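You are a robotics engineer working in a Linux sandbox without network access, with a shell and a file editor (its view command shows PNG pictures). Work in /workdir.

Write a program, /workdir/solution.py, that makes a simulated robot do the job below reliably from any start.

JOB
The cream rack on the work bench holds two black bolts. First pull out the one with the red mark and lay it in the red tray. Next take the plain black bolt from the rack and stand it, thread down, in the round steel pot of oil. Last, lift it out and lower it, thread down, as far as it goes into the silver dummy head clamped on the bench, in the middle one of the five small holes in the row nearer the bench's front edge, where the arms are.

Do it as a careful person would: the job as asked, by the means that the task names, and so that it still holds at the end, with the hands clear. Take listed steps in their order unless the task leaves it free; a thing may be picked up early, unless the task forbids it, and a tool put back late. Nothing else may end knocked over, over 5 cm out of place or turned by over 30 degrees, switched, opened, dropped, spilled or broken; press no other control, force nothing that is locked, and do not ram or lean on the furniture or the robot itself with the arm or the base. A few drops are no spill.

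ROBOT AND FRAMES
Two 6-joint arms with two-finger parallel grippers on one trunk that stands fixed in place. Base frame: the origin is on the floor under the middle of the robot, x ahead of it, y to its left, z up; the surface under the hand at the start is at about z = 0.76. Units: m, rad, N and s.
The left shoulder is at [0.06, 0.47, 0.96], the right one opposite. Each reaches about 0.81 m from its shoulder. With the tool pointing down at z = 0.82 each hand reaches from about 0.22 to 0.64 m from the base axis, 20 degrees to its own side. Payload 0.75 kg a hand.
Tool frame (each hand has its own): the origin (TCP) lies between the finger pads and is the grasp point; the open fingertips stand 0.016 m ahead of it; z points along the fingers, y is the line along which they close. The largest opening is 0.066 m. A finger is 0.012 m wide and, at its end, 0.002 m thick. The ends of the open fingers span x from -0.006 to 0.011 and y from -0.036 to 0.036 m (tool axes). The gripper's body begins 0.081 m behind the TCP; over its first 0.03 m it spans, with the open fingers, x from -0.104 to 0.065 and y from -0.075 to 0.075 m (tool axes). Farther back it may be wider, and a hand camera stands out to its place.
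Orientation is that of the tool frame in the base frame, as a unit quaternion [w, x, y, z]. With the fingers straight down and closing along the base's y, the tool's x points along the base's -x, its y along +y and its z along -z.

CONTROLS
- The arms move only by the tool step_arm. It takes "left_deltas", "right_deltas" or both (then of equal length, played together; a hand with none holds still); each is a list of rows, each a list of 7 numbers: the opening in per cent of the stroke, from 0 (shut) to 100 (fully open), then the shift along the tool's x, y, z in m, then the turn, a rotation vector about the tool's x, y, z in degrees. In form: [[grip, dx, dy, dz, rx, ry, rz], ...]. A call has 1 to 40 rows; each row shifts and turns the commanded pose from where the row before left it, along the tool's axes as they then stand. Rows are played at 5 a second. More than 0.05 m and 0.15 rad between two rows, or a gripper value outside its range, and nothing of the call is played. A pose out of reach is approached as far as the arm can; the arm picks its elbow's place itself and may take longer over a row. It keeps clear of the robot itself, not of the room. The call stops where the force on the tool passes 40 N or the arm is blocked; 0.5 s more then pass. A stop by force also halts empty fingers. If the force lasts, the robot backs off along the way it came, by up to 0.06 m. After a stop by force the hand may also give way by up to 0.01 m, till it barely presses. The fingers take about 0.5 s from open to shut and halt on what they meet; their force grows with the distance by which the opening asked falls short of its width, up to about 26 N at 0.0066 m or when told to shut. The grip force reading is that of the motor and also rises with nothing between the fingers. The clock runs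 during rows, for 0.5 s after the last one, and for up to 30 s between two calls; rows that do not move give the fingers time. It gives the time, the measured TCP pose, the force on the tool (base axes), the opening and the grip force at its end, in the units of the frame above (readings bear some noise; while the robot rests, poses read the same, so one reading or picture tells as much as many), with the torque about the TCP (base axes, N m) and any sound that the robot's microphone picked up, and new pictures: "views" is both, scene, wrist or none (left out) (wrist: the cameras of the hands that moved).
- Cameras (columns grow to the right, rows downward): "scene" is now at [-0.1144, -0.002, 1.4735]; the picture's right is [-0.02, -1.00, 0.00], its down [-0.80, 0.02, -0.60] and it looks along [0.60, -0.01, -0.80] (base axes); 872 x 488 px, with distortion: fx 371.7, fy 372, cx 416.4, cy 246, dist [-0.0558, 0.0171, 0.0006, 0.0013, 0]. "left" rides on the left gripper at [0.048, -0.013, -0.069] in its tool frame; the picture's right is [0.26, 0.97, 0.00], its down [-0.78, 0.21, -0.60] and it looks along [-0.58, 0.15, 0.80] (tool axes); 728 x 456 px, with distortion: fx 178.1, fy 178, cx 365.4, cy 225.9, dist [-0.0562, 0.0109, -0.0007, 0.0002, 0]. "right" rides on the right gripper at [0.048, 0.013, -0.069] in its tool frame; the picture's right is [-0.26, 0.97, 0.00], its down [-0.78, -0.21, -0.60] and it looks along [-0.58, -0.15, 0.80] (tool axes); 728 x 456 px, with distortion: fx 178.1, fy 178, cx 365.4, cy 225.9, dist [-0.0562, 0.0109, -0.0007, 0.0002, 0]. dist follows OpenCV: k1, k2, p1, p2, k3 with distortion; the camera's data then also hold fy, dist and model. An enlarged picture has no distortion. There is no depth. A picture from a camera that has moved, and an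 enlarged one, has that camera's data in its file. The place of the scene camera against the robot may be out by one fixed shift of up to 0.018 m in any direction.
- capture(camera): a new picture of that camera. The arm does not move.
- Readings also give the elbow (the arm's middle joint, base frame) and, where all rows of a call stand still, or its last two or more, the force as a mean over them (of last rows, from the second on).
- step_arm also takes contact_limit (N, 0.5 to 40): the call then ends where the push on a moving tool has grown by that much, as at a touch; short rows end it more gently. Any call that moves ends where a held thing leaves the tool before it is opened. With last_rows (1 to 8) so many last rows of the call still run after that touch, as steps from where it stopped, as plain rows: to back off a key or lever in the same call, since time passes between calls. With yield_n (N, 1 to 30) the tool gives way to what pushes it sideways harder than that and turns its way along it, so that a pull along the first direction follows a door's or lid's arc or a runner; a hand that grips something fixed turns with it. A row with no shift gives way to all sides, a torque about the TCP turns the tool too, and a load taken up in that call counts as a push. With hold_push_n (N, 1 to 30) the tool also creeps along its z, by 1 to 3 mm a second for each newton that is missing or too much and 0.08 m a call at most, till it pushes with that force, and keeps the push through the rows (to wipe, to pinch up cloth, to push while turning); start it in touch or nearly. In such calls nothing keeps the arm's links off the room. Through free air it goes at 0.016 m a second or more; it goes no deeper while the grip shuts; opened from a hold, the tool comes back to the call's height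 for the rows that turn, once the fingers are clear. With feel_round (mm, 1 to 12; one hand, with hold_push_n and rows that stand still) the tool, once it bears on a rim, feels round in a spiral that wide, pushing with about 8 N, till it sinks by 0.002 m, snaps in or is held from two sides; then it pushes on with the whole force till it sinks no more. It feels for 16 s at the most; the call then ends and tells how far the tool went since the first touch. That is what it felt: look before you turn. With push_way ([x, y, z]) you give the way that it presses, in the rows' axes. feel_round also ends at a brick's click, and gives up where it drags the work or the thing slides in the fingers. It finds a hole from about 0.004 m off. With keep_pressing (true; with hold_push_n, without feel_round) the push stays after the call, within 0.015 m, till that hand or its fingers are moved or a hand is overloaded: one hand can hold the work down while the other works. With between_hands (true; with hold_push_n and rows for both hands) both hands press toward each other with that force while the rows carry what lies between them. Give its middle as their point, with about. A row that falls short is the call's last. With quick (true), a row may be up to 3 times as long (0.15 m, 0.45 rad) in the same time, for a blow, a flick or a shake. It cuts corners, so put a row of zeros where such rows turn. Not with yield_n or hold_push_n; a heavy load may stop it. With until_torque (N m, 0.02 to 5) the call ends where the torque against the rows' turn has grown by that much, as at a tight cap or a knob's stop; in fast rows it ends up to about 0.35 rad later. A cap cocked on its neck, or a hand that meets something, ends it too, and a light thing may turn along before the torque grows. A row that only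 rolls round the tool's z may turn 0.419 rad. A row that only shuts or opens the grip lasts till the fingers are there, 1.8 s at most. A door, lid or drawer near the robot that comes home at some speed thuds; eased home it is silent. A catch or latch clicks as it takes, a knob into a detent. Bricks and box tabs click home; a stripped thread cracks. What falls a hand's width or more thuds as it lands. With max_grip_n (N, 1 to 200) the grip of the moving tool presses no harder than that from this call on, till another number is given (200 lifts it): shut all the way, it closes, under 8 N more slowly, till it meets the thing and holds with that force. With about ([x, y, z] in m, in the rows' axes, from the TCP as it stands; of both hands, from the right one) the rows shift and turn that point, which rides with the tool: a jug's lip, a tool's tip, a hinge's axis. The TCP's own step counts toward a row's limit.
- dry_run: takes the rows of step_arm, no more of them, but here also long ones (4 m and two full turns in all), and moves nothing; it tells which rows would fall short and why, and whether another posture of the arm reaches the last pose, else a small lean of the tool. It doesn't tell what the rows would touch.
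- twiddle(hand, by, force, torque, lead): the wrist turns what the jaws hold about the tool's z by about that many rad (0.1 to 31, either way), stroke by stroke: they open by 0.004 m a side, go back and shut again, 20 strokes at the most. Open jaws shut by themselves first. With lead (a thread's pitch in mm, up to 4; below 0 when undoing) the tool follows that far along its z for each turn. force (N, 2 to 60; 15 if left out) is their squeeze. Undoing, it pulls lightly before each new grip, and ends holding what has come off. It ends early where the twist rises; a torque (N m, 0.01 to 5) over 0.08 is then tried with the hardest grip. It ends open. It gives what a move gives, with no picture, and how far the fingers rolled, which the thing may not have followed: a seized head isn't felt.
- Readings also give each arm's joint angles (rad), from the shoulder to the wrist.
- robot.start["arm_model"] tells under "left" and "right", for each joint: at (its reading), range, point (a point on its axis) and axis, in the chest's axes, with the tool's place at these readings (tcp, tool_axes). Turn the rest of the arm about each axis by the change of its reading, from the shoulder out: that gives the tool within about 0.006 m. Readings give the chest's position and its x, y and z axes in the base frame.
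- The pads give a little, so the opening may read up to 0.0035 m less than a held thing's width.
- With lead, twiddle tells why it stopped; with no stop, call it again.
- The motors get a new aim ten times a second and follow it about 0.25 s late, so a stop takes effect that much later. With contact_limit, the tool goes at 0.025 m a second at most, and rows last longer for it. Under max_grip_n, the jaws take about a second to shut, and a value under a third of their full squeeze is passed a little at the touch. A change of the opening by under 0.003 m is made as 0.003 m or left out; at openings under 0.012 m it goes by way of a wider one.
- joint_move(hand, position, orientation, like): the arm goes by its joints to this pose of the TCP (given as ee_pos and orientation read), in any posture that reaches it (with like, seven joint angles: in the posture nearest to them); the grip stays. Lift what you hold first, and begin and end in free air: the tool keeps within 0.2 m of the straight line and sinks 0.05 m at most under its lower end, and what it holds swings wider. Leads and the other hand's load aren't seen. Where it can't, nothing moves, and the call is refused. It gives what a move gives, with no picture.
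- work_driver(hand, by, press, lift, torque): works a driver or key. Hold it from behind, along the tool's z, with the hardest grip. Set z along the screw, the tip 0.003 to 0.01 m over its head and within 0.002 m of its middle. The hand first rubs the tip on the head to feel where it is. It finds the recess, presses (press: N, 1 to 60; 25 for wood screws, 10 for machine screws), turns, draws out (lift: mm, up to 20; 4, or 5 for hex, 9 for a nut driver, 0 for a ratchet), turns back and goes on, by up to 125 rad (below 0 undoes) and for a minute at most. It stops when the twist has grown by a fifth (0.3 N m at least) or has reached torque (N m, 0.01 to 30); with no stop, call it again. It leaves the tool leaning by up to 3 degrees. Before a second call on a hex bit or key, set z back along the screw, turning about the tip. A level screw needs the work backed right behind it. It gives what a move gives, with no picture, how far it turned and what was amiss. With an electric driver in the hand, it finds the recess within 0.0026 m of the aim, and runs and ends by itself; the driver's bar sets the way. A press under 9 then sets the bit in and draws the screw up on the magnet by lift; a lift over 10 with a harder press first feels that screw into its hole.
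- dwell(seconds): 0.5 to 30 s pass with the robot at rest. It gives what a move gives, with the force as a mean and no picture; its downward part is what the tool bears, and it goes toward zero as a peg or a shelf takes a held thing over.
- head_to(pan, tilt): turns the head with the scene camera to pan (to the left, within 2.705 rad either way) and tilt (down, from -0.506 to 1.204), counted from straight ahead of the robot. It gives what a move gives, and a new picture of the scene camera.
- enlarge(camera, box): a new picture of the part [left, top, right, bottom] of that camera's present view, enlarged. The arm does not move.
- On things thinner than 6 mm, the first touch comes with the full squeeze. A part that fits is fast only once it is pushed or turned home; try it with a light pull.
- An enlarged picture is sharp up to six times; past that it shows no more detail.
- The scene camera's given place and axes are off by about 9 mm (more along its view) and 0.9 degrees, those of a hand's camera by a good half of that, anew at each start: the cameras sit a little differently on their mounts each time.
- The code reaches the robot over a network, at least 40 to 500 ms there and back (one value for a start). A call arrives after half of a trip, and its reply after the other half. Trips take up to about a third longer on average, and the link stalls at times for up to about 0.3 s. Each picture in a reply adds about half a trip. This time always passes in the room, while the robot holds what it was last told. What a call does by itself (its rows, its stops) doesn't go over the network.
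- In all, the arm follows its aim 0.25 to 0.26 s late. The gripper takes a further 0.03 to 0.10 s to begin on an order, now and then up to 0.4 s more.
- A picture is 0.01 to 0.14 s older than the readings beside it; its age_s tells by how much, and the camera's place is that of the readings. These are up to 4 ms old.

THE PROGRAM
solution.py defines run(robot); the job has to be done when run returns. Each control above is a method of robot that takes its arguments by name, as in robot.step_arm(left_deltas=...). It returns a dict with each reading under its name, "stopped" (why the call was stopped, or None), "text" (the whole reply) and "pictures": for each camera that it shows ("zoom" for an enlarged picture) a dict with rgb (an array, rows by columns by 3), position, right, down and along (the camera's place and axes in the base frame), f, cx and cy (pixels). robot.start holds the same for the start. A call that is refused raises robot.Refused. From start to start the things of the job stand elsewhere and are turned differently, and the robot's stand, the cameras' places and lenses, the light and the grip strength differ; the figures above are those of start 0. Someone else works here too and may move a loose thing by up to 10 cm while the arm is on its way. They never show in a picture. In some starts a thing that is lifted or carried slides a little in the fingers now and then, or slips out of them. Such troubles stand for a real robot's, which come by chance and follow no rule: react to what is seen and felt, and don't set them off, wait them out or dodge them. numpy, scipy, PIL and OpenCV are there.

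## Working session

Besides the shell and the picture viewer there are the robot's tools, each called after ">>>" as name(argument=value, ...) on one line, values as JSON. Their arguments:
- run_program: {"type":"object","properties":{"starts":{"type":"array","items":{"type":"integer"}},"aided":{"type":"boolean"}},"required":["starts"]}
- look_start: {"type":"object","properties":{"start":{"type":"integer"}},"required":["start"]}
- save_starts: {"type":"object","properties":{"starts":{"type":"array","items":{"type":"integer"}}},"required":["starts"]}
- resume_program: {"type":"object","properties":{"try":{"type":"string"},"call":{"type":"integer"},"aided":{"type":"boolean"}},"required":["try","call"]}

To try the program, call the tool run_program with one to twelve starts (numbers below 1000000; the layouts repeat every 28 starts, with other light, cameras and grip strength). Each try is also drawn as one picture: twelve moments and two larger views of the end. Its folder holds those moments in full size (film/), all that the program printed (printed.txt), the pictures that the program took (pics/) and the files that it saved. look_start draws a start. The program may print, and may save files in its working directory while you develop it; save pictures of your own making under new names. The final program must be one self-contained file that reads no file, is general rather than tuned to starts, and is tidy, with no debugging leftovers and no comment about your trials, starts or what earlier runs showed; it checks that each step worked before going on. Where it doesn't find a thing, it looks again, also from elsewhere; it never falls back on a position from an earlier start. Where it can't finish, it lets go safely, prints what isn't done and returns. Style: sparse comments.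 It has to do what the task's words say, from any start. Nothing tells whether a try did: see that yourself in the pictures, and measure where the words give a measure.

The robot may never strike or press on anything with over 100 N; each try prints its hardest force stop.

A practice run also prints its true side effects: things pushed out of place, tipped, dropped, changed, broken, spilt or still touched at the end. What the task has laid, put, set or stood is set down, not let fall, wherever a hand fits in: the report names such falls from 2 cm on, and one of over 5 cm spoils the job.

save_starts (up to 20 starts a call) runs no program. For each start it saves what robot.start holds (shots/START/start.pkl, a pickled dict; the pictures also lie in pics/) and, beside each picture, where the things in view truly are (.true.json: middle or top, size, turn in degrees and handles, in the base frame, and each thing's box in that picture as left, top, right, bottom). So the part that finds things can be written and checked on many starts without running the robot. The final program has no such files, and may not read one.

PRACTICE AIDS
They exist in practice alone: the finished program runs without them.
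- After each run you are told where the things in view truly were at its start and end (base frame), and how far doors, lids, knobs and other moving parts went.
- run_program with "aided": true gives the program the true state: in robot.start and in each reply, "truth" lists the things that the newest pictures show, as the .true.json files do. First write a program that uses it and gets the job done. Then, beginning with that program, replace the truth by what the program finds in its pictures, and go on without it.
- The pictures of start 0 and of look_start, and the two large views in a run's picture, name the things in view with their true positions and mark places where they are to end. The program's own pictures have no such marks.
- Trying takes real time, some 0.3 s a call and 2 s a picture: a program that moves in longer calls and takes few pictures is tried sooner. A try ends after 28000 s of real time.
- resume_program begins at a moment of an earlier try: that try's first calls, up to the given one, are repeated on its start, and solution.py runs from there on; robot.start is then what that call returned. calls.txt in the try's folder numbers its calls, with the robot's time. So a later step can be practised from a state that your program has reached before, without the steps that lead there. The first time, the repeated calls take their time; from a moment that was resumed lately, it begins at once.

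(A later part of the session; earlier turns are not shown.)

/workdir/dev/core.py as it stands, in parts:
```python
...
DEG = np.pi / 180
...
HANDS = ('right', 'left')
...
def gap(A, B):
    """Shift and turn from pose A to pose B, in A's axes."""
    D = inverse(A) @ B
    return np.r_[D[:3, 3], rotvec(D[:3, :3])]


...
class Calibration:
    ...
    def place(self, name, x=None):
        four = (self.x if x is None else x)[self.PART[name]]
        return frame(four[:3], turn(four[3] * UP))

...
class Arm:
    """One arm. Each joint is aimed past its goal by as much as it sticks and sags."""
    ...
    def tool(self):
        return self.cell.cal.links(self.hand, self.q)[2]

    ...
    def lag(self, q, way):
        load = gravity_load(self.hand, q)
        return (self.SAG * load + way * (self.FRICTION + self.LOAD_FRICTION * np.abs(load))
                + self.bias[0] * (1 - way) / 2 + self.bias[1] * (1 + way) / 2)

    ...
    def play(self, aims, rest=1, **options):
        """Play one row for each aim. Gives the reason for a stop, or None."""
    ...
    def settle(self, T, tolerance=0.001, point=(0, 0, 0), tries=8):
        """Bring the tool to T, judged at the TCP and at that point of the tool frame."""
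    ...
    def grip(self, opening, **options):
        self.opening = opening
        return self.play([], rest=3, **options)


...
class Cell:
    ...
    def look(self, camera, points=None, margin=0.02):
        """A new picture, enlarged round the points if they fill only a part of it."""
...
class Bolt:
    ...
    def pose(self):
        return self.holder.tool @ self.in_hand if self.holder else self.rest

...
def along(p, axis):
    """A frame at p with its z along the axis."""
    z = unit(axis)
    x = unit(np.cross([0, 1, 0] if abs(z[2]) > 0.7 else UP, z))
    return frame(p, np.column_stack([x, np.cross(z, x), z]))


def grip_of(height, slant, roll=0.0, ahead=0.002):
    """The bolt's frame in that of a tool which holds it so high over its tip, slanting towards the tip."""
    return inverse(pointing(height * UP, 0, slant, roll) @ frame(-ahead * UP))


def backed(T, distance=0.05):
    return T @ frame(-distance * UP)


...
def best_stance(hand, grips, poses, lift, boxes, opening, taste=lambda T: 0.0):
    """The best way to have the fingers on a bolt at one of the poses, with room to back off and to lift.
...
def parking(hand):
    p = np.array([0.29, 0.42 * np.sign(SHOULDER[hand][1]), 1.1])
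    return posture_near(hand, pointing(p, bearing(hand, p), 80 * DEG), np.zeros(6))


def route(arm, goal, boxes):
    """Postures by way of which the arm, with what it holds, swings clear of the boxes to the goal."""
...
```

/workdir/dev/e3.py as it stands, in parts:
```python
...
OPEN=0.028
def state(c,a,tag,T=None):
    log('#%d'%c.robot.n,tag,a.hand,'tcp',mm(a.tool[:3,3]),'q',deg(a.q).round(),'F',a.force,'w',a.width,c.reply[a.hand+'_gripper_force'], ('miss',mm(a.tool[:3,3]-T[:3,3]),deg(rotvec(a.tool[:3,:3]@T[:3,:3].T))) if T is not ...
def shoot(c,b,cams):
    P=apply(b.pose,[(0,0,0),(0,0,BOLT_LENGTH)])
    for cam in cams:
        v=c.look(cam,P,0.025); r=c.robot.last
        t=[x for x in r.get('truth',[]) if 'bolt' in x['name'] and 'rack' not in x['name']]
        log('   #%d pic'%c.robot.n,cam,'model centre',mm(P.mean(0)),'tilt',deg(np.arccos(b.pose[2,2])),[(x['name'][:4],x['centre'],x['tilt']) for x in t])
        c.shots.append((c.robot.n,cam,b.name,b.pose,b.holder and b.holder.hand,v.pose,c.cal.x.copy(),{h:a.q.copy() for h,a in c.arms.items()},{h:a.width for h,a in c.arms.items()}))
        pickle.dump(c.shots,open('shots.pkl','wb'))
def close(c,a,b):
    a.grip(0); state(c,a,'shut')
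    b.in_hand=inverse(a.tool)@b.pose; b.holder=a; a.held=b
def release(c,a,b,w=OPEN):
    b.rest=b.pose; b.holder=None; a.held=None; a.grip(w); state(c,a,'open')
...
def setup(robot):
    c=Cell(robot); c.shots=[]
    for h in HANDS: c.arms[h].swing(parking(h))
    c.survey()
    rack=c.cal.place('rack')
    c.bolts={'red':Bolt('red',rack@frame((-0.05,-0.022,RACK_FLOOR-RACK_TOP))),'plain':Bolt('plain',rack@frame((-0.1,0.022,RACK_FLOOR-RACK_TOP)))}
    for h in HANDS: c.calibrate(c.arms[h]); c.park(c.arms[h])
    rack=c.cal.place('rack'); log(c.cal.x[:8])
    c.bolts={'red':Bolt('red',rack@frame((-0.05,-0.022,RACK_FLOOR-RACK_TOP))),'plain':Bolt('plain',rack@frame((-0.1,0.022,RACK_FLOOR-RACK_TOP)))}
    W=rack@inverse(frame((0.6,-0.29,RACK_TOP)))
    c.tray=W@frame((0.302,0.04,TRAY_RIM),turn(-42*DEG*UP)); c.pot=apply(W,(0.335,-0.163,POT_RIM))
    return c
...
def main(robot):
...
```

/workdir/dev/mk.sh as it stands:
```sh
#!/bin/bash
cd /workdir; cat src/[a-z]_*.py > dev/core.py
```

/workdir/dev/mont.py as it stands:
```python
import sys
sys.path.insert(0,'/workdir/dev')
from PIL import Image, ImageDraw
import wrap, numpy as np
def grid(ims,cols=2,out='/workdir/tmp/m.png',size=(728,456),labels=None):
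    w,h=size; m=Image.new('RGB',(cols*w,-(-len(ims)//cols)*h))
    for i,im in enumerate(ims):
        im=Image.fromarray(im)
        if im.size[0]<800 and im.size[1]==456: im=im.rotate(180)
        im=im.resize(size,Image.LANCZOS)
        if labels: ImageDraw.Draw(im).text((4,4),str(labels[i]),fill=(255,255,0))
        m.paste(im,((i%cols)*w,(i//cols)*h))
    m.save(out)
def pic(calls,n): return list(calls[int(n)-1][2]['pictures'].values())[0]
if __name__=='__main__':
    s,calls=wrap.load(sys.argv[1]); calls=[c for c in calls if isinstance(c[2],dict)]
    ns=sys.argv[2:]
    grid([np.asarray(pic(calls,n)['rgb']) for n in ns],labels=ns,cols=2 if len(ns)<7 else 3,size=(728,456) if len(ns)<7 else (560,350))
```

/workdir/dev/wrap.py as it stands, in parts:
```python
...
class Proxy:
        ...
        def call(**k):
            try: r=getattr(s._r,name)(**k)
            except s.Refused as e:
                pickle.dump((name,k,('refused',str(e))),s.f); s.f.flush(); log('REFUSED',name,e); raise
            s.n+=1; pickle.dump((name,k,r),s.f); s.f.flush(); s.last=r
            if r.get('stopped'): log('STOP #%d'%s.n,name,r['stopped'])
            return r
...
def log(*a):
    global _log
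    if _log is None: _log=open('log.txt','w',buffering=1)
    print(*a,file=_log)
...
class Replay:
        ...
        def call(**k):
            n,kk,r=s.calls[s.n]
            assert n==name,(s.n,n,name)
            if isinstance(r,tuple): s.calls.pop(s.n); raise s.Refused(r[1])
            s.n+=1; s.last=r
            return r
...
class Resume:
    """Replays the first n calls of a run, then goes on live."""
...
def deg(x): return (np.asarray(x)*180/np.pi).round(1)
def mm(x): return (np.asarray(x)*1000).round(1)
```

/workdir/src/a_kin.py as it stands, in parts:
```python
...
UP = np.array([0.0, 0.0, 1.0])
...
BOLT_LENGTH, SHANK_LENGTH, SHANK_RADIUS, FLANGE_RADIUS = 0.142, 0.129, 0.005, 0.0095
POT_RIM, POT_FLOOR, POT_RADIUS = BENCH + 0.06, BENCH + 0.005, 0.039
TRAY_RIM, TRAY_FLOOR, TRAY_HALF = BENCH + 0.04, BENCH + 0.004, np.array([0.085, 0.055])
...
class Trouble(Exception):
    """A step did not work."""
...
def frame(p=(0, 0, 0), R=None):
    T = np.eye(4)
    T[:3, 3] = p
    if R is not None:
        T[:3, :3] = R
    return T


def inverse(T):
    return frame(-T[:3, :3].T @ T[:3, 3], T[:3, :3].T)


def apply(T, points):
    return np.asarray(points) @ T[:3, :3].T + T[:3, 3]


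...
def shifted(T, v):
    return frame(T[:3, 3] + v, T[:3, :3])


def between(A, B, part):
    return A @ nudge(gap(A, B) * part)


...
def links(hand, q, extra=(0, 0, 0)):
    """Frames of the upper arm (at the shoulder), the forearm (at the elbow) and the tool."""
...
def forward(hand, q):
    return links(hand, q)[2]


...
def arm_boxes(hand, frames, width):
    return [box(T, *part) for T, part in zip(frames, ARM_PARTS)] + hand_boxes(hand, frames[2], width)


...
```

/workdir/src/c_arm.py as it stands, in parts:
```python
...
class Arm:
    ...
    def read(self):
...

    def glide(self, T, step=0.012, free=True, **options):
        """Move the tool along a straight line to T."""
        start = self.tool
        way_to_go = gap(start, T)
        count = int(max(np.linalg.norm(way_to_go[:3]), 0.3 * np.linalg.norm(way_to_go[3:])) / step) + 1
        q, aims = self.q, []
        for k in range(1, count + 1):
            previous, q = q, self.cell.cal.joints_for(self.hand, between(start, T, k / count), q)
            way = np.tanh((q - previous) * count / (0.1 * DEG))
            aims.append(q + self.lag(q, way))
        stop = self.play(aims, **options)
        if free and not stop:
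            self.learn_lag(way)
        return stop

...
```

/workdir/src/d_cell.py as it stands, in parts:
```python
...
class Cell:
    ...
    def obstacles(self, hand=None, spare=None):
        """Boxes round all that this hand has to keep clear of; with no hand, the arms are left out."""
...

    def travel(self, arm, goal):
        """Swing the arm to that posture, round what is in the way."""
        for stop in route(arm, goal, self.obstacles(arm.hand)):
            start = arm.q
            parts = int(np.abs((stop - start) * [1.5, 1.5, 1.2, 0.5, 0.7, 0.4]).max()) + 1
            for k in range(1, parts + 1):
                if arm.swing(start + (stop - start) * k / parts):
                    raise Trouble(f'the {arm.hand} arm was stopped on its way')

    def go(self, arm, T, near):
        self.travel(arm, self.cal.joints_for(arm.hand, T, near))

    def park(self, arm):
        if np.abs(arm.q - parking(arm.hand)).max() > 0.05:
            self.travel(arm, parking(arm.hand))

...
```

```bash
cd /workdir; cat > tmp/t7.py <<'E'
import sys,re; sys.path.insert(0,'/workdir/dev')
from e3 import *
rows=[]; G=grip_of(0.107,35*DEG)
cases=[]
for l in open('runs/011_start0/log.txt'):
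    if l[:4] in('True','Fals'):
        m=re.findall(r'\[([^\]]*)\]',l); a,b=[np.array(x.split(),float)*DEG for x in m[:2]]; cases.append((l[:4],a,b))
a,b=cases[0][1:]; cases+=[('True*',a,a+0.6*(b-a)),('Fals*',a,a+0.8*(b-a))]
for ok,a,b in cases:
        ks=np.linspace(0,1,41); Ts=[forward('right',a+(b-a)*k) for k in ks]
        dev=max(np.linalg.norm(gap(T,between(Ts[0],Ts[-1],k))[3:]) for k,T in zip(ks,Ts))
        dp=max(np.linalg.norm(T[:3,3]-(Ts[0][:3,3]*(1-k)+Ts[-1][:3,3]*k)) for k,T in zip(ks,Ts))
        P=np.array([T[:3,3] for T in Ts]); L=np.linalg.norm(np.diff(P,axis=0),axis=1).sum(); D=np.linalg.norm(P[0]-P[-1])
        rows.append((round(dev/DEG,1),ok,round(dp,3),round(D,2),round(L/D,2),deg(b-a).round().tolist()))
for r in sorted(rows): print(*r)
E
python3 tmp/t7.py
```

```text
0.7 True 0.041 0.43 1.02 [43.0, -4.0, 6.0, -13.0, 1.0, 21.0]
1.6 True 0.021 0.24 1.02 [-7.0, 5.0, -14.0, 0.0, 40.0, -13.0]
2.0 Fals 0.042 0.21 1.11 [-11.0, -10.0, 12.0, 150.0, -7.0, -19.0]
2.6 True 0.019 0.23 1.01 [28.0, 11.0, -8.0, 52.0, 11.0, -133.0]
2.9 True 0.011 0.18 1.01 [5.0, -7.0, -14.0, 10.0, -28.0, -42.0]
3.3 True* 0.015 0.11 1.0 [12.0, 6.0, -6.0, 40.0, 27.0, -6.0]
3.6 True 0.043 0.42 1.03 [-44.0, -2.0, 1.0, 72.0, 5.0, -56.0]
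4.0 Fals 0.015 0.24 1.01 [-9.0, 10.0, 9.0, 84.0, 10.0, 5.0]
4.4 Fals 0.006 0.16 1.0 [-10.0, -9.0, -8.0, -10.0, -10.0, -145.0]
4.4 Fals 0.034 0.15 1.1 [1.0, -4.0, -2.0, 65.0, 35.0, 25.0]
4.5 Fals 0.013 0.14 1.01 [7.0, 5.0, 8.0, -114.0, 6.0, 151.0]
4.5 True 0.03 0.14 1.11 [8.0, 20.0, -24.0, -79.0, -23.0, 15.0]
5.1 True 0.02 0.2 1.01 [-20.0, -10.0, 11.0, -67.0, -17.0, 10.0]
5.1 True 0.02 0.2 1.01 [20.0, 10.0, -10.0, 67.0, 17.0, -10.0]
5.2 Fals 0.029 0.15 1.1 [8.0, -16.0, 16.0, 238.0, 6.0, -113.0]
5.5 True 0.026 0.23 1.03 [-15.0, 0.0, -2.0, 1.0, 54.0, 46.0]
6.0 Fals* 0.027 0.12 1.04 [16.0, 8.0, -8.0, 54.0, 36.0, -8.0]
6.1 Fals 0.019 0.29 1.01 [28.0, -10.0, 16.0, 133.0, -2.0, -29.0]
6.4 Fals 0.007 0.15 1.0 [-2.0, 7.0, 8.0, 90.0, -3.0, -212.0]
6.5 Fals 0.008 0.08 1.02 [-3.0, -13.0, 9.0, 37.0, -16.0, -176.0]
6.5 Fals 0.027 0.22 1.03 [25.0, 19.0, 0.0, -37.0, -36.0, 28.0]
6.5 True 0.028 0.21 1.03 [-15.0, -10.0, 8.0, 147.0, 3.0, 0.0]
6.7 Fals 0.081 0.49 1.07 [41.0, 2.0, 20.0, -247.0, -3.0, 146.0]
6.9 Fals 0.028 0.17 1.03 [20.0, 10.0, -10.0, 67.0, 29.0, -10.0]
8.1 True 0.062 0.5 1.04 [-44.0, -2.0, -12.0, -66.0, -2.0, -7.0]
8.5 Fals 0.037 0.14 1.1 [20.0, 10.0, -10.0, 67.0, 39.0, -10.0]
8.6 Fals 0.054 0.17 1.24 [-4.0, -2.0, 5.0, 53.0, -63.0, 106.0]
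9.3 Fals 0.039 0.32 1.04 [39.0, 12.0, -10.0, 64.0, 29.0, 22.0]
9.4 Fals 0.043 0.13 1.17 [20.0, 10.0, -10.0, 67.0, 45.0, -10.0]
10.0 Fals 0.05 0.44 1.03 [-32.0, 17.0, -33.0, -48.0, -34.0, -46.0]
10.5 Fals 0.049 0.11 1.32 [20.0, 10.0, -10.0, 67.0, 52.0, -10.0]
10.7 Fals 0.041 0.21 1.1 [-15.0, -5.0, 5.0, 104.0, 28.0, -92.0]
11.8 Fals 0.03 0.24 1.04 [-4.0, -2.0, -14.0, 43.0, -34.0, 107.0]
12.2 Fals 0.059 0.09 1.71 [20.0, 10.0, -10.0, 67.0, 62.0, -10.0]
12.9 Fals 0.04 0.27 1.05 [32.0, 1.0, -10.0, -11.0, 62.0, -108.0]
13.1 Fals 0.036 0.21 1.08 [0.0, 5.0, -18.0, 62.0, -35.0, -101.0]
13.6 Fals 0.048 0.42 1.03 [37.0, 18.0, 2.0, -32.0, -22.0, -105.0]
13.6 True 0.024 0.15 1.04 [8.0, -5.0, 8.0, 77.0, -18.0, -170.0]
13.8 True 0.038 0.37 1.03 [31.0, -9.0, 34.0, 34.0, -16.0, 104.0]
14.7 Fals 0.046 0.36 1.03 [-40.0, 7.0, -9.0, 206.0, 11.0, -142.0]
15.6 Fals 0.056 0.33 1.07 [27.0, 10.0, -8.0, -257.0, -2.0, 267.0]
15.9 Fals 0.019 0.28 1.01 [24.0, -5.0, 2.0, 20.0, 12.0, 154.0]
16.6 Fals 0.046 0.16 1.2 [2.0, 10.0, -16.0, 97.0, -34.0, -140.0]
18.3 Fals 0.054 0.18 1.15 [7.0, 15.0, -20.0, 117.0, 28.0, -148.0]
23.3 Fals 0.093 0.18 1.38 [18.0, -2.0, 8.0, 124.0, -59.0, 6.0]
25.0 Fals 0.082 0.27 1.14 [12.0, -19.0, 8.0, 196.0, 31.0, -170.0]
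36.4 Fals 0.132 0.18 2.08 [17.0, 20.0, -26.0, 266.0, 33.0, -142.0]
178.3 Fals 0.099 0.23 1.36 [17.0, -9.0, -7.0, 214.0, 48.0, 6.0]
178.4 Fals 0.028 0.32 1.02 [19.0, -22.0, -2.0, 174.0, 17.0, 76.0]
179.3 Fals 0.046 0.43 1.03 [39.0, 8.0, -9.0, -230.0, 7.0, 6.0]
179.5 Fals 0.012 0.13 1.01 [14.0, -4.0, 9.0, 107.0, -2.0, 180.0]
179.6 Fals 0.022 0.29 1.01 [-25.0, -4.0, 6.0, 105.0, -4.0, 252.0]
179.6 Fals 0.04 0.37 1.03 [25.0, 8.0, -13.0, -22.0, 37.0, 253.0]
179.8 Fals 0.014 0.24 1.01 [-3.0, 6.0, 18.0, -54.0, 5.0, 242.0]
```

```bash
cd /workdir; cat > dev/e5.py <<'E'
from e3 import *
import re
def main2(robot):
    try: main(robot)
    except Stop as e: c=e.args[0]
    a=c.arms['right']
    def attempt(q):
        try: a.swing(q); return True
        except robot.Refused: return False
    goals=[]
    for l in open('/workdir/runs/011_start0/log.txt'):
        if l[:4]=='Fals':
            m=re.findall(r'\[([^\]]*)\]',l); goals.append(np.array(m[1].split(),float)*DEG)
    for i,g in enumerate(goals[2:22]):
        s=a.q.copy()
        if min(forward('right',s+(g-s)*k)[2,3] for k in np.linspace(0,1,11))<1.03: continue
        n=int(np.abs(g-s).max()/(30*DEG))+1
        if i%2==0:
            res=[]
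            for k in range(1,n+1):
                q0=a.q; q=s+(g-s)*k/n; ok=attempt(q); res.append(int(ok))
                if not ok: log('RES   refused',deg(q0).round(),deg(q).round())
            log('RES joint',deg(s).round(),deg(g).round(),res,deg(a.q-g).round())
        else:
            n=int(np.abs(g-s).max()/(4*DEG))+1; t=c.reply['t']
            st=a.play([q+a.lag(q,np.sign(g-s)) for q in (s+(g-s)*k/n for k in range(1,n+1))])
            log('RES rows',deg(s).round(),deg(g).round(),st,deg(a.q-g).round(),round(c.reply['t']-t,1),n)
class Stop(Exception): pass
_swing=Arm.swing
def swing(s,q):
    r=_swing(s,q)
    if s.cell.robot.n==54: Arm.swing=_swing; raise Stop(s.cell)
    return r
Arm.swing=swing
E
```

```text
(no output)
```

>>> resume_program(try="010_start0", call=54)

```text
start 0: the program ran to its end; ended at 201 s after 63 calls; force stops 0; side effects: reject bolt is still touched; picture: runs/014_start0/film.png
truly, at the start (base frame, m): red-marked reject bolt middle [0.55, -0.312, 0.837], turned 48.0 degrees; reject tray top [0.302, 0.04, 0.764], turned -42.0 degrees; head bolt middle [0.5, -0.268, 0.837], turned -90.0 degrees; steel oil pot middle [0.335, -0.163, 0.79], turned -160.0 degrees; black run-in button middle [0.515, -0.402, 0.836], slid to -0.0 (shut 0.0, open 0.004); green run-out button middle [0.515, -0.462, 0.836], slid to -0.0 (shut 0.0, open 0.004); red parts tray middle [0.302, 0.04, 0.78], turned -42.0 degrees; bolt rack middle [0.6, -0.29, 0.79], turned -90.0 degrees; main switch middle [0.655, -0.432, 0.844], turned to 90.0 degrees (shut 0.0, open 90.0); dummy head on the bench middle [0.63, 0.033, 0.843], turned -90.0 degrees; probe tool zero button middle [0.518, 0.403, 1.016], slid to -0.0 (shut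 0.0, open 0.004)
truly, at the end (base frame, m): red-marked reject bolt middle [0.656, -0.449, 1.33], turned 27.0 degrees; reject tray top [0.302, 0.04, 0.764], turned -42.0 degrees; head bolt middle [0.5, -0.268, 0.837], turned -90.0 degrees; steel oil pot middle [0.335, -0.163, 0.79], turned -160.0 degrees; probe tool zero button middle [0.518, 0.403, 1.016], slid to -0.0 (shut 0.0, open 0.004); probe tool slide switch middle [0.518, 0.447, 1.016], slid to 0.0 (shut 0.0, open 0.012); multi-probe tool middle [0.531, 0.535, 0.973], turned -90.0 degrees; right seat foot middle [0.52, 0.391, 0.89], slid to -0.0 (shut 0.0, open 0.003); fourth probe middle [0.52, 0.439, 0.845], slid to -0.0 (shut 0.0, open 0.014); fifth probe middle [0.52, 0.343, 0.845], slid to -0.0 (shut 0.0, open 0.014); third probe middle [0.52, 0.535, 0.845], slid to -0.0 (shut 0.0, open 0.014); second probe middle [0.52, 0.631, 0.845], slid to -0.0 (shut 0.0, open 0.014); left seat foot middle [0.52, 0.679, 0.89], slid to -0.0 (shut 0.0, open 0.003)
truly, parts that move: black run-in button slides from 0 (shut) to 4 (open) mm: -0 at the start, -0 to -0 on the way, -0 at the end; green run-out button slides from 0 (shut) to 4 (open) mm: -0 at the start, -0 to -0 on the way, -0 at the end; main switch turns from 0 (shut) to 90 (open) degrees: 90 at the start, 90 to 90 on the way, 90 at the end; probe tool zero button slides from 0 (shut) to 4 (open) mm: -0 at the start, -0 to -0 on the way, -0 at the end; probe tool slide switch slides from 0 (shut) to 12 (open) mm: 0 at the start, 0 to 0 on the way, 0 at the end; right seat foot slides from 0 (shut) to 3 (open) mm: -0 at the start, -0 to -0 on the way, -0 at the end; red emergency stop button slides from 0 (shut) to 8 (open) mm: 0 at the start, 0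 to 0 on the way, 0 at the end; fourth probe slides from 0 (shut) to 14 (open) mm: -0 at the start, -0 to -0 on the way, -0 at the end
```

```bash
cd /workdir; grep -E "^RES" runs/014_start0/log.txt | cut -c5-230
```

```text
joint [   9.    3.  102. -132.  -37.  118.] [ 29.  13.  92. -65.  25. 108.] [1, 1, 1] [ 0.  0.  0. -1. -0.  0.]
rows [ 29.  13.  92. -66.  25. 108.] [ 29.  13.  92. -65.  -8. 108.] None [-0. -0. -0.  2.  0. -2.] 2.9 9
joint [ 29.  13.  92. -63.  -8. 106.] [ 29.  13.  92. -65.   2. 108.] [1] [-0. -0. -0. -0. -0.  0.]
rows [ 29.  13.  92. -65.   2. 108.] [ 26.  23.  76. 135.  -4. -23.] None [-0.  0.  0. -3.  0.  2.] 11.8 51
joint [ 26.  23.  76. 132.  -4. -21.] [  41.    4.   92. -142.   25.   11.] [1, 1, 1, 1, 1, 1, 1, 1, 1, 1] [ 0.  0.  0.  1.  0. -0.]
rows [  41.    4.   92. -141.   25.   11.] [ 16.  18.  82. -14.  -9. -29.] None [-0.  0. -0. -1. -0.  0.] 7.3 32
joint [ 16.  18.  82. -15.  -9. -29.] [ 10.  -1. 100. -66.  -2. 144.] [1, 1, 1, 1, 1, 1] [  0.   0.   0.  15.   0. -15.]
rows [ 10.  -1. 100. -51.  -2. 129.] [ 48.  15.  92. -67.  -8. 141.] None [ 0.  0. -0.  0. -0.  0.] 4.9 10
joint [ 48.  15.  92. -67.  -8. 141.] [ 26.  -6.  95.  83.  11. 125.] [1, 1, 1, 1, 1] [-0.  0.  0.  1.  0. -1.]
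rows [ 26.  -6.  95.  84.  11. 124.] [ 30.  -1. 104.   3.   1.  76.] None [ 0.  0.  0.  8. -0. -8.] 5.3 21
joint [ 30.  -1. 104.  10.   1.  68.] [ 10.  -7. 104. 108.   9.  -8.] [1, 1, 1, 1] [ 0.  0.  0. -2. -0.  2.]
rows [ 10.  -7. 104. 106.   9.  -6.] [ 14. -10.  96.  66.  34. -65.] None [ 0.  0.  0.  0. -0. -0.] 6.1 15
joint [ 14. -10.  96.  66.  34. -65.] [  42.   -8.  103. -101.  -12.  -55.] [1, 1, 1, 1, 1, 1] [-0. -0.  0.  1. -0. -1.]
rows [  42.   -8.  103. -100.  -12.  -56.] [  35.   -4.   86. -148.   -6.  -24.] None [-0.  0. -0.  3.  0. -2.] 3.6 13
joint [  35.   -4.   86. -145.   -6.  -26.] [  5.  12.  85.  68.  15. -21.] [1, 1, 1, 1, 1, 1, 1, 1] [-0.  0.  0.  0.  0. -1.]
rows [  5.  12.  85.  68.  15. -22.] [ 43.  12. 102. -48.   1. -91.] None [-0. -0.  0.  2. -0. -2.] 7.0 30
joint [ 43.  12. 102. -46.   1. -94.] [ 35.  -6.  85. -24.   4. -13.] [1, 1, 1] [-0.  0.  0.  2. -0. -2.]
rows [ 35.  -6.  85. -22.   4. -15.] [  25.   18.   82.   81.    3. -105.] None [  0.   0.  -0. -14.  -0.  14.] 6.0 26
joint [ 25.  18.  82.  67.   3. -91.] [ 48.   4.  82. 104.  -9.  70.] [1, 1, 1, 1, 1, 1] [ 0.  0. -0. -2.  0.  3.]
rows [ 48.   4.  82. 102.  -9.  73.] [  9.   4.  79. 102. -11. 142.] None [-0. -0. -0.  1. -0. -1.] 4.4 18
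```

```bash
cd /workdir; python3 - <<'E'
s=open('/workdir/src/d_cell.py').read()
a=s.index("    def travel"); b=s.index("    def go(")
s=s[:a]+'''    def travel(self, arm, goal):
        """Bring the arm to that posture, round what is in the way."""
        if arm.follow(route(arm, goal, self.obstacles(arm.hand))):
            raise Trouble(f'the {arm.hand} arm was stopped on its way')

'''+s[b:]
open('/workdir/src/d_cell.py','w').write(s)
s=open('/workdir/src/c_arm.py').read()
s=s.replace('''    def glide(self''','''    def follow(self, stops):
        """Go from posture to posture, easing off and on at each."""
        aims, start = [], self.q
        for stop in stops:
            way = np.tanh((stop - start) / (0.5 * DEG))
            count = int(np.abs((stop - start) * [1.6, 1.6, 1.3, 0.7, 1, 0.7]).max() / (4.5 * DEG)) + 2
            part = np.arange(1, count + 1) / count
            aims += [q + self.lag(q, way) for q in start + np.outer(part - np.sin(2 * np.pi * part) / 10, stop - start)]
            start = stop
        return self.play(aims)

    def glide(self''')
open('/workdir/src/c_arm.py','w').write(s)
s=open('/workdir/dev/e3.py').read()
s=s.replace("for h in HANDS: c.arms[h].swing(parking(h))","for h in HANDS: c.arms[h].swing(c.arms[h].q); c.park(c.arms[h])")
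open('/workdir/dev/e3.py','w').write(s)
E
dev/mk.sh; cat > solution.py <<'E'
import sys; sys.path.insert(0,'/workdir/dev')
import wrap, e3
def run(robot): e3.main(wrap.Proxy(robot))
E
```

```text
(no output)
```

>>> run_program(starts=[0], aided=true)

```text
start 0: the program ran to its end; ended at 160 s after 91 calls; force stops 0; side effects: none; picture: runs/015_start0/film.png
truly, at the start (base frame, m): red-marked reject bolt middle [0.55, -0.312, 0.837], turned 48.0 degrees; reject tray top [0.302, 0.04, 0.764], turned -42.0 degrees; head bolt middle [0.5, -0.268, 0.837], turned -90.0 degrees; steel oil pot middle [0.335, -0.163, 0.79], turned -160.0 degrees; black run-in button middle [0.515, -0.402, 0.836], slid to -0.0 (shut 0.0, open 0.004); green run-out button middle [0.515, -0.462, 0.836], slid to -0.0 (shut 0.0, open 0.004); red parts tray middle [0.302, 0.04, 0.78], turned -42.0 degrees; bolt rack middle [0.6, -0.29, 0.79], turned -90.0 degrees; main switch middle [0.655, -0.432, 0.844], turned to 90.0 degrees (shut 0.0, open 90.0); dummy head on the bench middle [0.63, 0.033, 0.843], turned -90.0 degrees; probe tool zero button middle [0.518, 0.403, 1.016], slid to -0.0 (shut 0.0, open 0.004)
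truly, at the end (base frame, m): red-marked reject bolt middle [0.3, 0.043, 0.771], turned 39.0 degrees; reject tray top [0.302, 0.04, 0.764], turned -42.0 degrees; head bolt middle [0.337, -0.161, 0.835], turned -70.0 degrees; steel oil pot middle [0.335, -0.163, 0.79], turned -160.0 degrees; red parts tray middle [0.302, 0.04, 0.78], turned -42.0 degrees; probe tool zero button middle [0.518, 0.403, 1.016], slid to -0.0 (shut 0.0, open 0.004); probe tool slide switch middle [0.518, 0.447, 1.016], slid to 0.0 (shut 0.0, open 0.012); multi-probe tool middle [0.531, 0.535, 0.973], turned -90.0 degrees; bolt rack middle [0.6, -0.29, 0.79], turned -90.0 degrees; black run-in button middle [0.515, -0.402, 0.836], slid to -0.0 (shut 0.0, open 0.004); right seat foot middle [0.52, 0.391, 0.89], slid to -0.0 (shut 0.0, open 0.003); fourth probe middle [0.52, 0.439, 0.845], slid to -0.0 (shut 0.0, open 0.014); dummy head on the bench middle [0.63, 0.033, 0.843], turned -90.0 degrees; green run-out button middle [0.515, -0.462, 0.836], slid to -0.0 (shut 0.0, open 0.004); third probe middle [0.52, 0.535, 0.845], slid to -0.0 (shut 0.0, open 0.014); second probe middle [0.52, 0.631, 0.845], slid to -0.0 (shut 0.0, open 0.014)
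truly, parts that move: black run-in button slides from 0 (shut) to 4 (open) mm: -0 at the start, -0 to -0 on the way, -0 at the end; green run-out button slides from 0 (shut) to 4 (open) mm: -0 at the start, -0 to -0 on the way, -0 at the end; main switch turns from 0 (shut) to 90 (open) degrees: 90 at the start, 90 to 90 on the way, 90 at the end; probe tool zero button slides from 0 (shut) to 4 (open) mm: -0 at the start, -0 to -0 on the way, -0 at the end; probe tool slide switch slides from 0 (shut) to 12 (open) mm: 0 at the start, 0 to 0 on the way, 0 at the end; right seat foot slides from 0 (shut) to 3 (open) mm: -0 at the start, -0 to -0 on the way, -0 at the end; fourth probe slides from 0 (shut) to 14 (open) mm: -0 at the start, -0 to -0 on the way, -0 at the end; third probe slides from 0 (shut) to 14 (open) mm: -0 at the start, -0 to -0 on the way, -0 at the end
```

```bash
cd /workdir; cat runs/015_start0/log.txt | cut -c1-230 | sed 's/array//g'
```

```text
[ 0.6295  0.0436  0.8741 -0.0042  0.5981 -0.2913  0.82   -0.0047]
stance 1.1846507376218272 [  8.1  22.1 117.  -70.6 -27.1  48.9]
#42 before right tcp [ 516.2 -340.2  904.1] q [  5.  13. 124. -81. -30.  57.] F [3.1 2.3 5.6] w 0.0281 0.0 ('miss', ([0.9, 0.2, 1.3]), ([0. , 0.1, 0.1]))
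   #43 pic right model centre [ 548.  -313.1  837. ] tilt 0.0 [('red-', [0.55, -0.312, 0.837], 0), ('head', [0.5, -0.268, 0.837], 0)]
   #44 pic scene model centre [ 548.  -313.1  837. ] tilt 0.0 [('red-', [0.55, -0.312, 0.837], 0), ('head', [0.5, -0.268, 0.837], 0)]
#45 at right tcp [ 546.6 -313.9  874.4] q [  9.  22. 118. -72. -29.  50.] F [-13.5  -4.4   4.7] w 0.0281 0.1 ('miss', ([-0.2,  0.2,  0.2]), ([ 0.1, -0.3,  0.2]))
#45 settled right tcp [ 546.6 -313.9  874.4] q [  9.  22. 118. -72. -29.  50.] F [-13.5  -4.4   4.7] w 0.0281 0.1 ('miss', ([-0.2,  0.2,  0.2]), ([ 0.1, -0.3,  0.2]))
   #46 pic right model centre [ 548.  -313.1  837. ] tilt 0.0 [('red-', [0.55, -0.312, 0.837], 0), ('head', [0.5, -0.268, 0.837], 0)]
#47 shut right tcp [ 547.1 -313.8  874.2] q [  9.  22. 117. -72. -29.  50.] F [-10.7  -4.    4.2] w 0.0087 26.0 
#48 lifted right tcp [ 547.3 -312.3  946.7] q [  9.  12. 114. -98. -27.  79.] F [  0.    1.9 -10.2] w 0.0087 26.3 ('miss', ([ 0.1,  1.5, -2.5]), ([-0. ,  0.1,  0.2]))
   #49 pic right model centre [ 548.1 -311.6  909.5] tilt 0.1 [('red-', [0.551, -0.31, 0.91], 0), ('head', [0.5, -0.268, 0.837], 0)]
   #50 pic scene model centre [ 548.1 -311.6  909.5] tilt 0.1 [('red-', [0.551, -0.31, 0.91], 0), ('head', [0.5, -0.268, 0.837], 0)]
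stance (np.float64(2.6883863113918043), ([51.5, 52.4, 64.7, 32.1, 64.5, 79. ]))
#52 over tray right tcp [324.6  17.4 834.2] q [53. 47. 64. 28. 68. 85.] F [-15.  -20.    1.2] w 0.0087 26.2 ('miss', ([-1.2, -0.9,  0.8]), ([-0.5, -0.3,  0.2]))
   #53 pic right model centre [297.2  42.  828.8] tilt 83.4 [('red-', [0.298, 0.043, 0.829], 83), ('head', [0.5, -0.268, 0.837], 0)]
   #54 pic scene model centre [297.2  42.  828.8] tilt 83.4 [('red-', [0.298, 0.043, 0.829], 83), ('head', [0.5, -0.268, 0.837], 0)]
#55 in tray right tcp [325.9  17.2 782.2] q [52. 52. 65. 30. 63. 81.] F [-5.9 -7.2  4.8] w 0.0087 25.6 ('miss', ([ 0.1, -1. , -1.2]), ([-0.3, -0.2,  0.1]))
#56 open right tcp [325.7  17.2 782.7] q [52. 52. 65. 30. 63. 81.] F [3.6 4.9 1. ] w 0.0187 0.1 
   #57 pic right model centre [298.5  41.9 776.9] tilt 83.6 [('red-', [0.3, 0.043, 0.771], 88), ('head', [0.5, -0.268, 0.837], 0)]
stance 1.0395934016563406 [ 16.4  23.6 128.1 -36.5 -35.2  19. ]
#61 before right tcp [ 463.1 -296.4  871.5] q [ 14.  14. 137. -44. -37.  24.] F [-10.1  -3.3   6.1] w 0.0277 0.1 ('miss', ([-0.5,  1.2, -0.5]), ([0.3, 0.4, 0. ]))
   #62 pic right model centre [ 498.2 -268.9  837. ] tilt 0.0 [('red-', [0.3, 0.043, 0.771], 88), ('head', [0.5, -0.268, 0.837], 0)]
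   #63 pic scene model centre [ 498.2 -268.9  837. ] tilt 0.0 [('red-', [0.3, 0.043, 0.771], 88), ('head', [0.5, -0.268, 0.837], 0)]
#64 at right tcp [ 495.3 -268.2  846.8] q [ 18.  23. 129. -38. -36.  21.] F [-11.6  -5.1   5.8] w 0.0277 0.1 ('miss', ([-1.6,  1.7, -0.2]), ([0.2, 0.4, 0.1]))
#65 settled right tcp [ 496.4 -269.1  846.9] q [ 18.  23. 129. -38. -36.  20.] F [-8.5 -2.3  6.6] w 0.0277 0.1 ('miss', ([-0.5,  0.9, -0.1]), ([-0.3, -0.1,  0.2]))
   #66 pic right model centre [ 498.2 -268.9  837. ] tilt 0.0 [('red-', [0.3, 0.043, 0.771], 88), ('head', [0.5, -0.268, 0.837], 0)]
#67 shut right tcp [ 497.5 -269.4  846.9] q [ 17.  23. 128. -38. -36.  20.] F [-8.1 -1.   5.4] w 0.0088 26.3 
#68 lifted right tcp [ 498.4 -271.   918.7] q [ 17.  11. 127. -56. -26.  41.] F [ -0.4  -2.3 -11.4] w 0.0088 26.4 ('miss', ([ 0.9, -1.6, -3.2]), ([-0.2,  0.5, -0.5]))
   #69 pic right model centre [ 499.  -270.5  908.8] tilt 0.5 [('red-', [0.3, 0.043, 0.771], 88), ('head', [0.501, -0.269, 0.909], 1)]
   #70 pic scene model centre [ 499.  -270.5  908.8] tilt 0.5 [('red-', [0.3, 0.043, 0.771], 88), ('head', [0.502, -0.269, 0.909], 1)]
stance (np.float64(0.947997216568504), ([ 39.9,  17.1, 143.7, -26.3, -42.3,   9.2]))
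#71 over pot right tcp [ 334.2 -163.5  920.8] q [ 41.   0. 142. -42. -28.  29.] F [12.1  7.5 -6.6] w 0.0088 25.8 ('miss', ([ 0.9,  0.3, -0.2]), ([ 0.2,  0.1, -0.3]))
   #72 pic right model centre [ 334.6 -162.8  910.8] tilt 0.2 [('red-', [0.3, 0.043, 0.771], 88), ('head', [0.337, -0.162, 0.911], 0)]
   #73 pic scene model centre [ 334.6 -162.8  910.8] tilt 0.2 [('red-', [0.3, 0.043, 0.771], 88), ('head', [0.337, -0.162, 0.911], 0)]
#75 in pot right tcp [ 332.6 -163.9  853.9] q [ 41.  15. 144. -29. -42.  12.] F [  1.9   3.5 -12. ] w 0.0088 25.8 ('miss', ([-0.7, -0.1,  0. ]), ([-0.1, -0.1,  0.4]))
#76 down right tcp [ 333.7 -163.2  850.6] q [ 41.  16. 144. -28. -43.  11.] F [-4.7 -5.7  7.8] w 0.0088 25.9 ('miss', ([0.5, 0.6, 0.7]), ([ 0.1, -0.4, -0.1]))
#77 down right tcp [ 333.6 -163.1  848.9] q [ 41.  16. 144. -27. -43.  11.] F [-5.2 -5.7  6.9] w 0.0088 26.3 ('miss', ([0.3, 0.7, 0.9]), ([ 0.1, -0.3, -0.2]))
#78 down right tcp [ 333.9 -163.   847.9] q [ 41.  16. 144. -27. -43.  11.] F [-5.3 -6.   7.3] w 0.0088 26.0 ('miss', ([0.6, 0.8, 1.9]), ([ 0.1, -0.3, -0.2]))
#79 down right tcp [ 333.9 -162.9  844.9] q [ 41.  17. 144. -27. -44.  10.] F [-5.4 -5.6  6.9] w 0.0088 25.7 ('miss', ([0.6, 0.9, 0.9]), ([ 0.1, -0.3, -0.2]))
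#80 down right tcp [ 334.1 -162.5  844.7] q [ 41.  17. 144. -27. -44.  10.] F [-5.2 -3.   7.8] w 0.0088 26.2 ('miss', ([0.8, 1.3, 2.7]), ([ 0.2, -0.5, -0.1]))
#81 down right tcp [ 334.5 -161.8  844.5] q [ 41.  18. 144. -27. -45.  10.] F [-6.1 -5.2 10.7] w 0.0088 26.3 ('miss', ([1.3, 2. , 4.6]), ([ 0.5, -0.7, -0.1]))
   #82 pic right model centre [ 335.1 -161.   834.6] tilt 0.8 [('red-', [0.3, 0.043, 0.771], 88), ('head', [0.337, -0.16, 0.835], 1)]
   #83 pic scene model centre [ 335.1 -161.   834.6] tilt 0.8 [('red-', [0.3, 0.043, 0.771], 88), ('head', [0.337, -0.16, 0.835], 1)]
#84 open right tcp [ 334.  -162.   842.3] q [ 41.  18. 144. -27. -45.  10.] F [-4.8 -3.3  4.8] w 0.0158 0.1 
   #86 pic right model centre [ 335.1 -161.   834.6] tilt 0.8 [('red-', [0.3, 0.043, 0.771], 88), ('head', [0.337, -0.161, 0.835], 0)]
   #87 pic scene model centre [ 335.1 -161.   834.6] tilt 0.8 [('red-', [0.3, 0.043, 0.771], 88), ('head', [0.337, -0.161, 0.835], 0)]
   #90 pic right model centre [ 335.1 -161.   834.6] tilt 0.8 [('red-', [0.3, 0.043, 0.771], 88), ('head', [0.337, -0.161, 0.835], 0)]
   #91 pic scene model centre [ 335.1 -161.   834.6] tilt 0.8 [('red-', [0.3, 0.043, 0.771], 88), ('head', [0.337, -0.161, 0.835], 0)]
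```

```bash
cd /workdir; python3 dev/mont.py 015_start0 53 54 57 69 70 72 73 82 83 90 91 63
```

```text
(no output)
```

View /workdir/tmp/m.png

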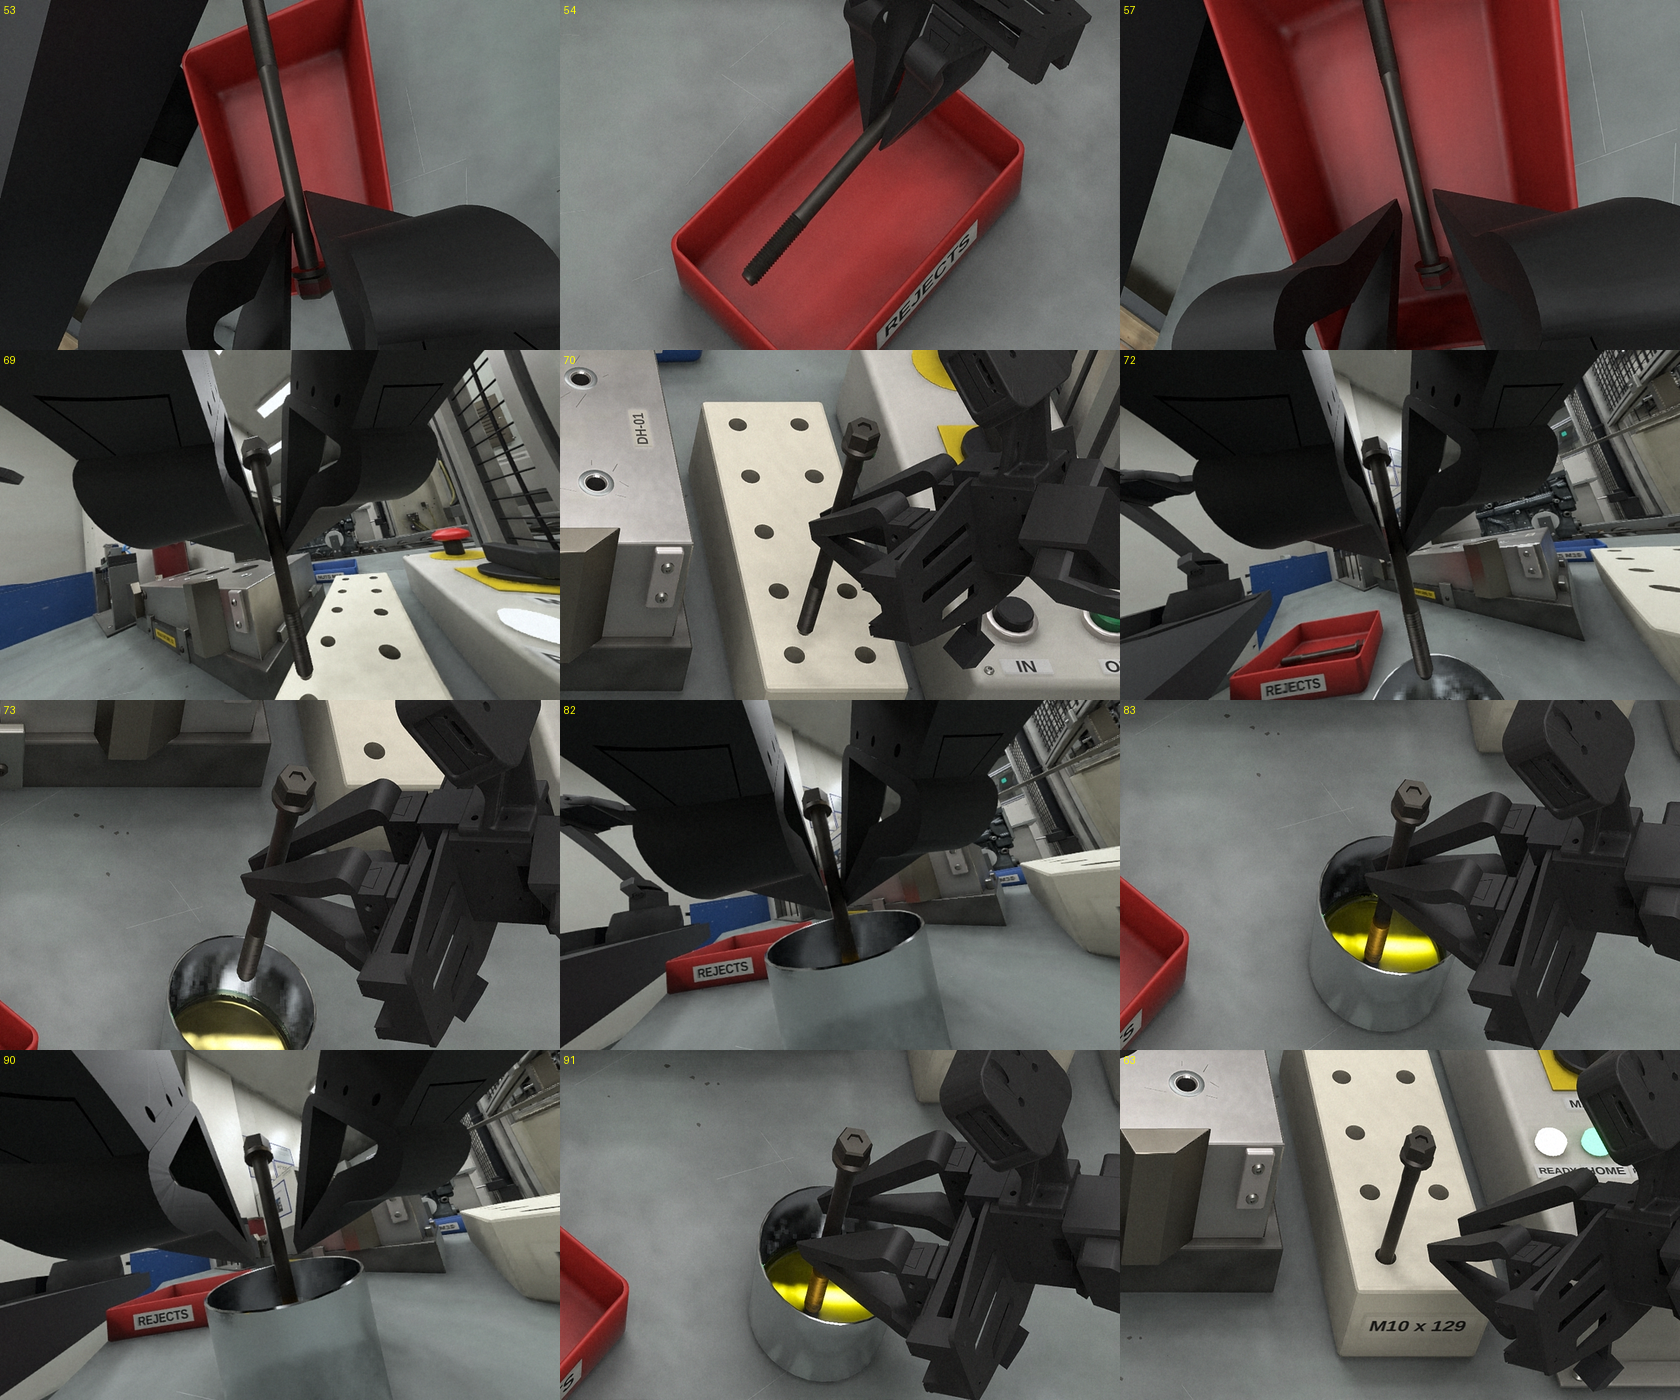

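```bash
cd /workdir; sed -i 's/BENCH + 0.06, BENCH + 0.005, 0.039/BENCH + 0.06, BENCH + 0.004, 0.039/' src/a_kin.py; dev/mk.sh; python3 - <<'E'
s=open('/workdir/dev/e3.py').read()
s+="    return c\n"
open('/workdir/dev/e3.py','w').write(s)
E
cat > dev/e6.py <<'E'
from e3 import *
import e3, core
def main(robot):
    e3.POT_FLOOR=0.765
    c=e3.main(robot); log('-----'); R,L=c.arms['right'],c.arms['left']; b=c.bolts['plain']
    b.rest=frame((*b.rest[:2,3],0.764))
    T=shifted(R.tool,(0.764+0.07-R.tool[2,3])*UP); R.glide(T); state(c,R,'lower',T); close(c,R,b)
    T=shifted(R.tool,0.075*UP); R.glide(T,step=0.008); state(c,R,'lifted',T)
    H=frame((0.38,0.0,0.88)); best=None
    for az in (60,70,80,90):
        g=best_stance('right',[(0,b.in_hand)],[(0,H)],0*UP,c.obstacles(None,b),OPEN,lambda T:20*abs(np.arctan2(T[1,2],T[0,2])-az*DEG))
        t=best_stance('left',[(0,grip_of(0.108,35*DEG))],[(0,H)],0*UP,c.obstacles(None,b)+arm_boxes('right',links('right',g.q),OPEN),OPEN)
        log(az,g.cost,deg(g.q),t and (t.cost,deg(t.q),deg(np.arctan2(t.tool[1,2],t.tool[0,2]))))
        if t and (best is None or g.cost+t.cost<best[0]): best=(g.cost+t.cost,g,t)
    _,g,t=best
    c.go(R,g.tool,g.q); R.settle(g.tool,0.002); state(c,R,'offer',g.tool); shoot(c,b,['right','scene'])
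    T=b.pose@along((0,0,0),UP); t=best_stance('left',[(0,t.in_hand)],[(0,b.pose)],0*UP,c.obstacles('left',b),OPEN)
    L.grip(OPEN); c.go(L,backed(t.tool),t.q); L.settle(backed(t.tool),0.002); state(c,L,'before',backed(t.tool)); shoot(c,b,['left','scene'])
    L.glide(t.tool); state(c,L,'at',t.tool); L.settle(t.tool,0.0015); state(c,L,'settled',t.tool); shoot(c,b,['left'])
    close(c,L,b); state(c,R,'giver'); R.held=None; R.grip(OPEN); state(c,L,'alone'); R.glide(backed(R.tool,0.06)); shoot(c,b,['right','left','scene'])
    c.park(R)
    hole=c.cal.place('head')@frame((-0.0477,0,0))
    st=best_stance('left',[(0,b.in_hand)],[(0,hole@frame(-0.08*UP))],0.1*UP,c.obstacles('left',b),0.02); log('stance',st.cost,deg(st.q),deg(np.arctan2(st.tool[1,2],st.tool[0,2])))
    T=shifted(st.tool,0.11*UP); c.go(L,T,st.q); T=shifted(st.tool,0.085*UP); L.glide(T,step=0.006); L.settle(T,0.0015,point=b.in_hand[:3,3]); state(c,L,'hover',T)
    log('tip',mm(apply(inverse(hole),b.pose[:3,3]))); shoot(c,b,['left','scene'])
    v=c.look('scene',hole[:3,3],0.02)
    for z in (0.08,0.075,0.07,0.06,0.05,0.04,0.03,0.02,0.01,0):
        T=shifted(st.tool,z*UP); L.glide(T,step=0.005,free=False); state(c,L,'down',T); log('tip',mm(apply(inverse(hole),b.pose[:3,3])))
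        if L.tool[2,3]-T[2,3]>0.006: break
    shoot(c,b,['left','scene'])
    release(c,L,b); c.call('dwell',seconds=1); shoot(c,b,['left','scene'])
E
cat > solution.py <<'E'
import sys; sys.path.insert(0,'/workdir/dev')
import wrap, e6
def run(robot): e6.main(wrap.Proxy(wrap.Resume(robot,'015_start0',91)))
E
```

```text
(no output)
```

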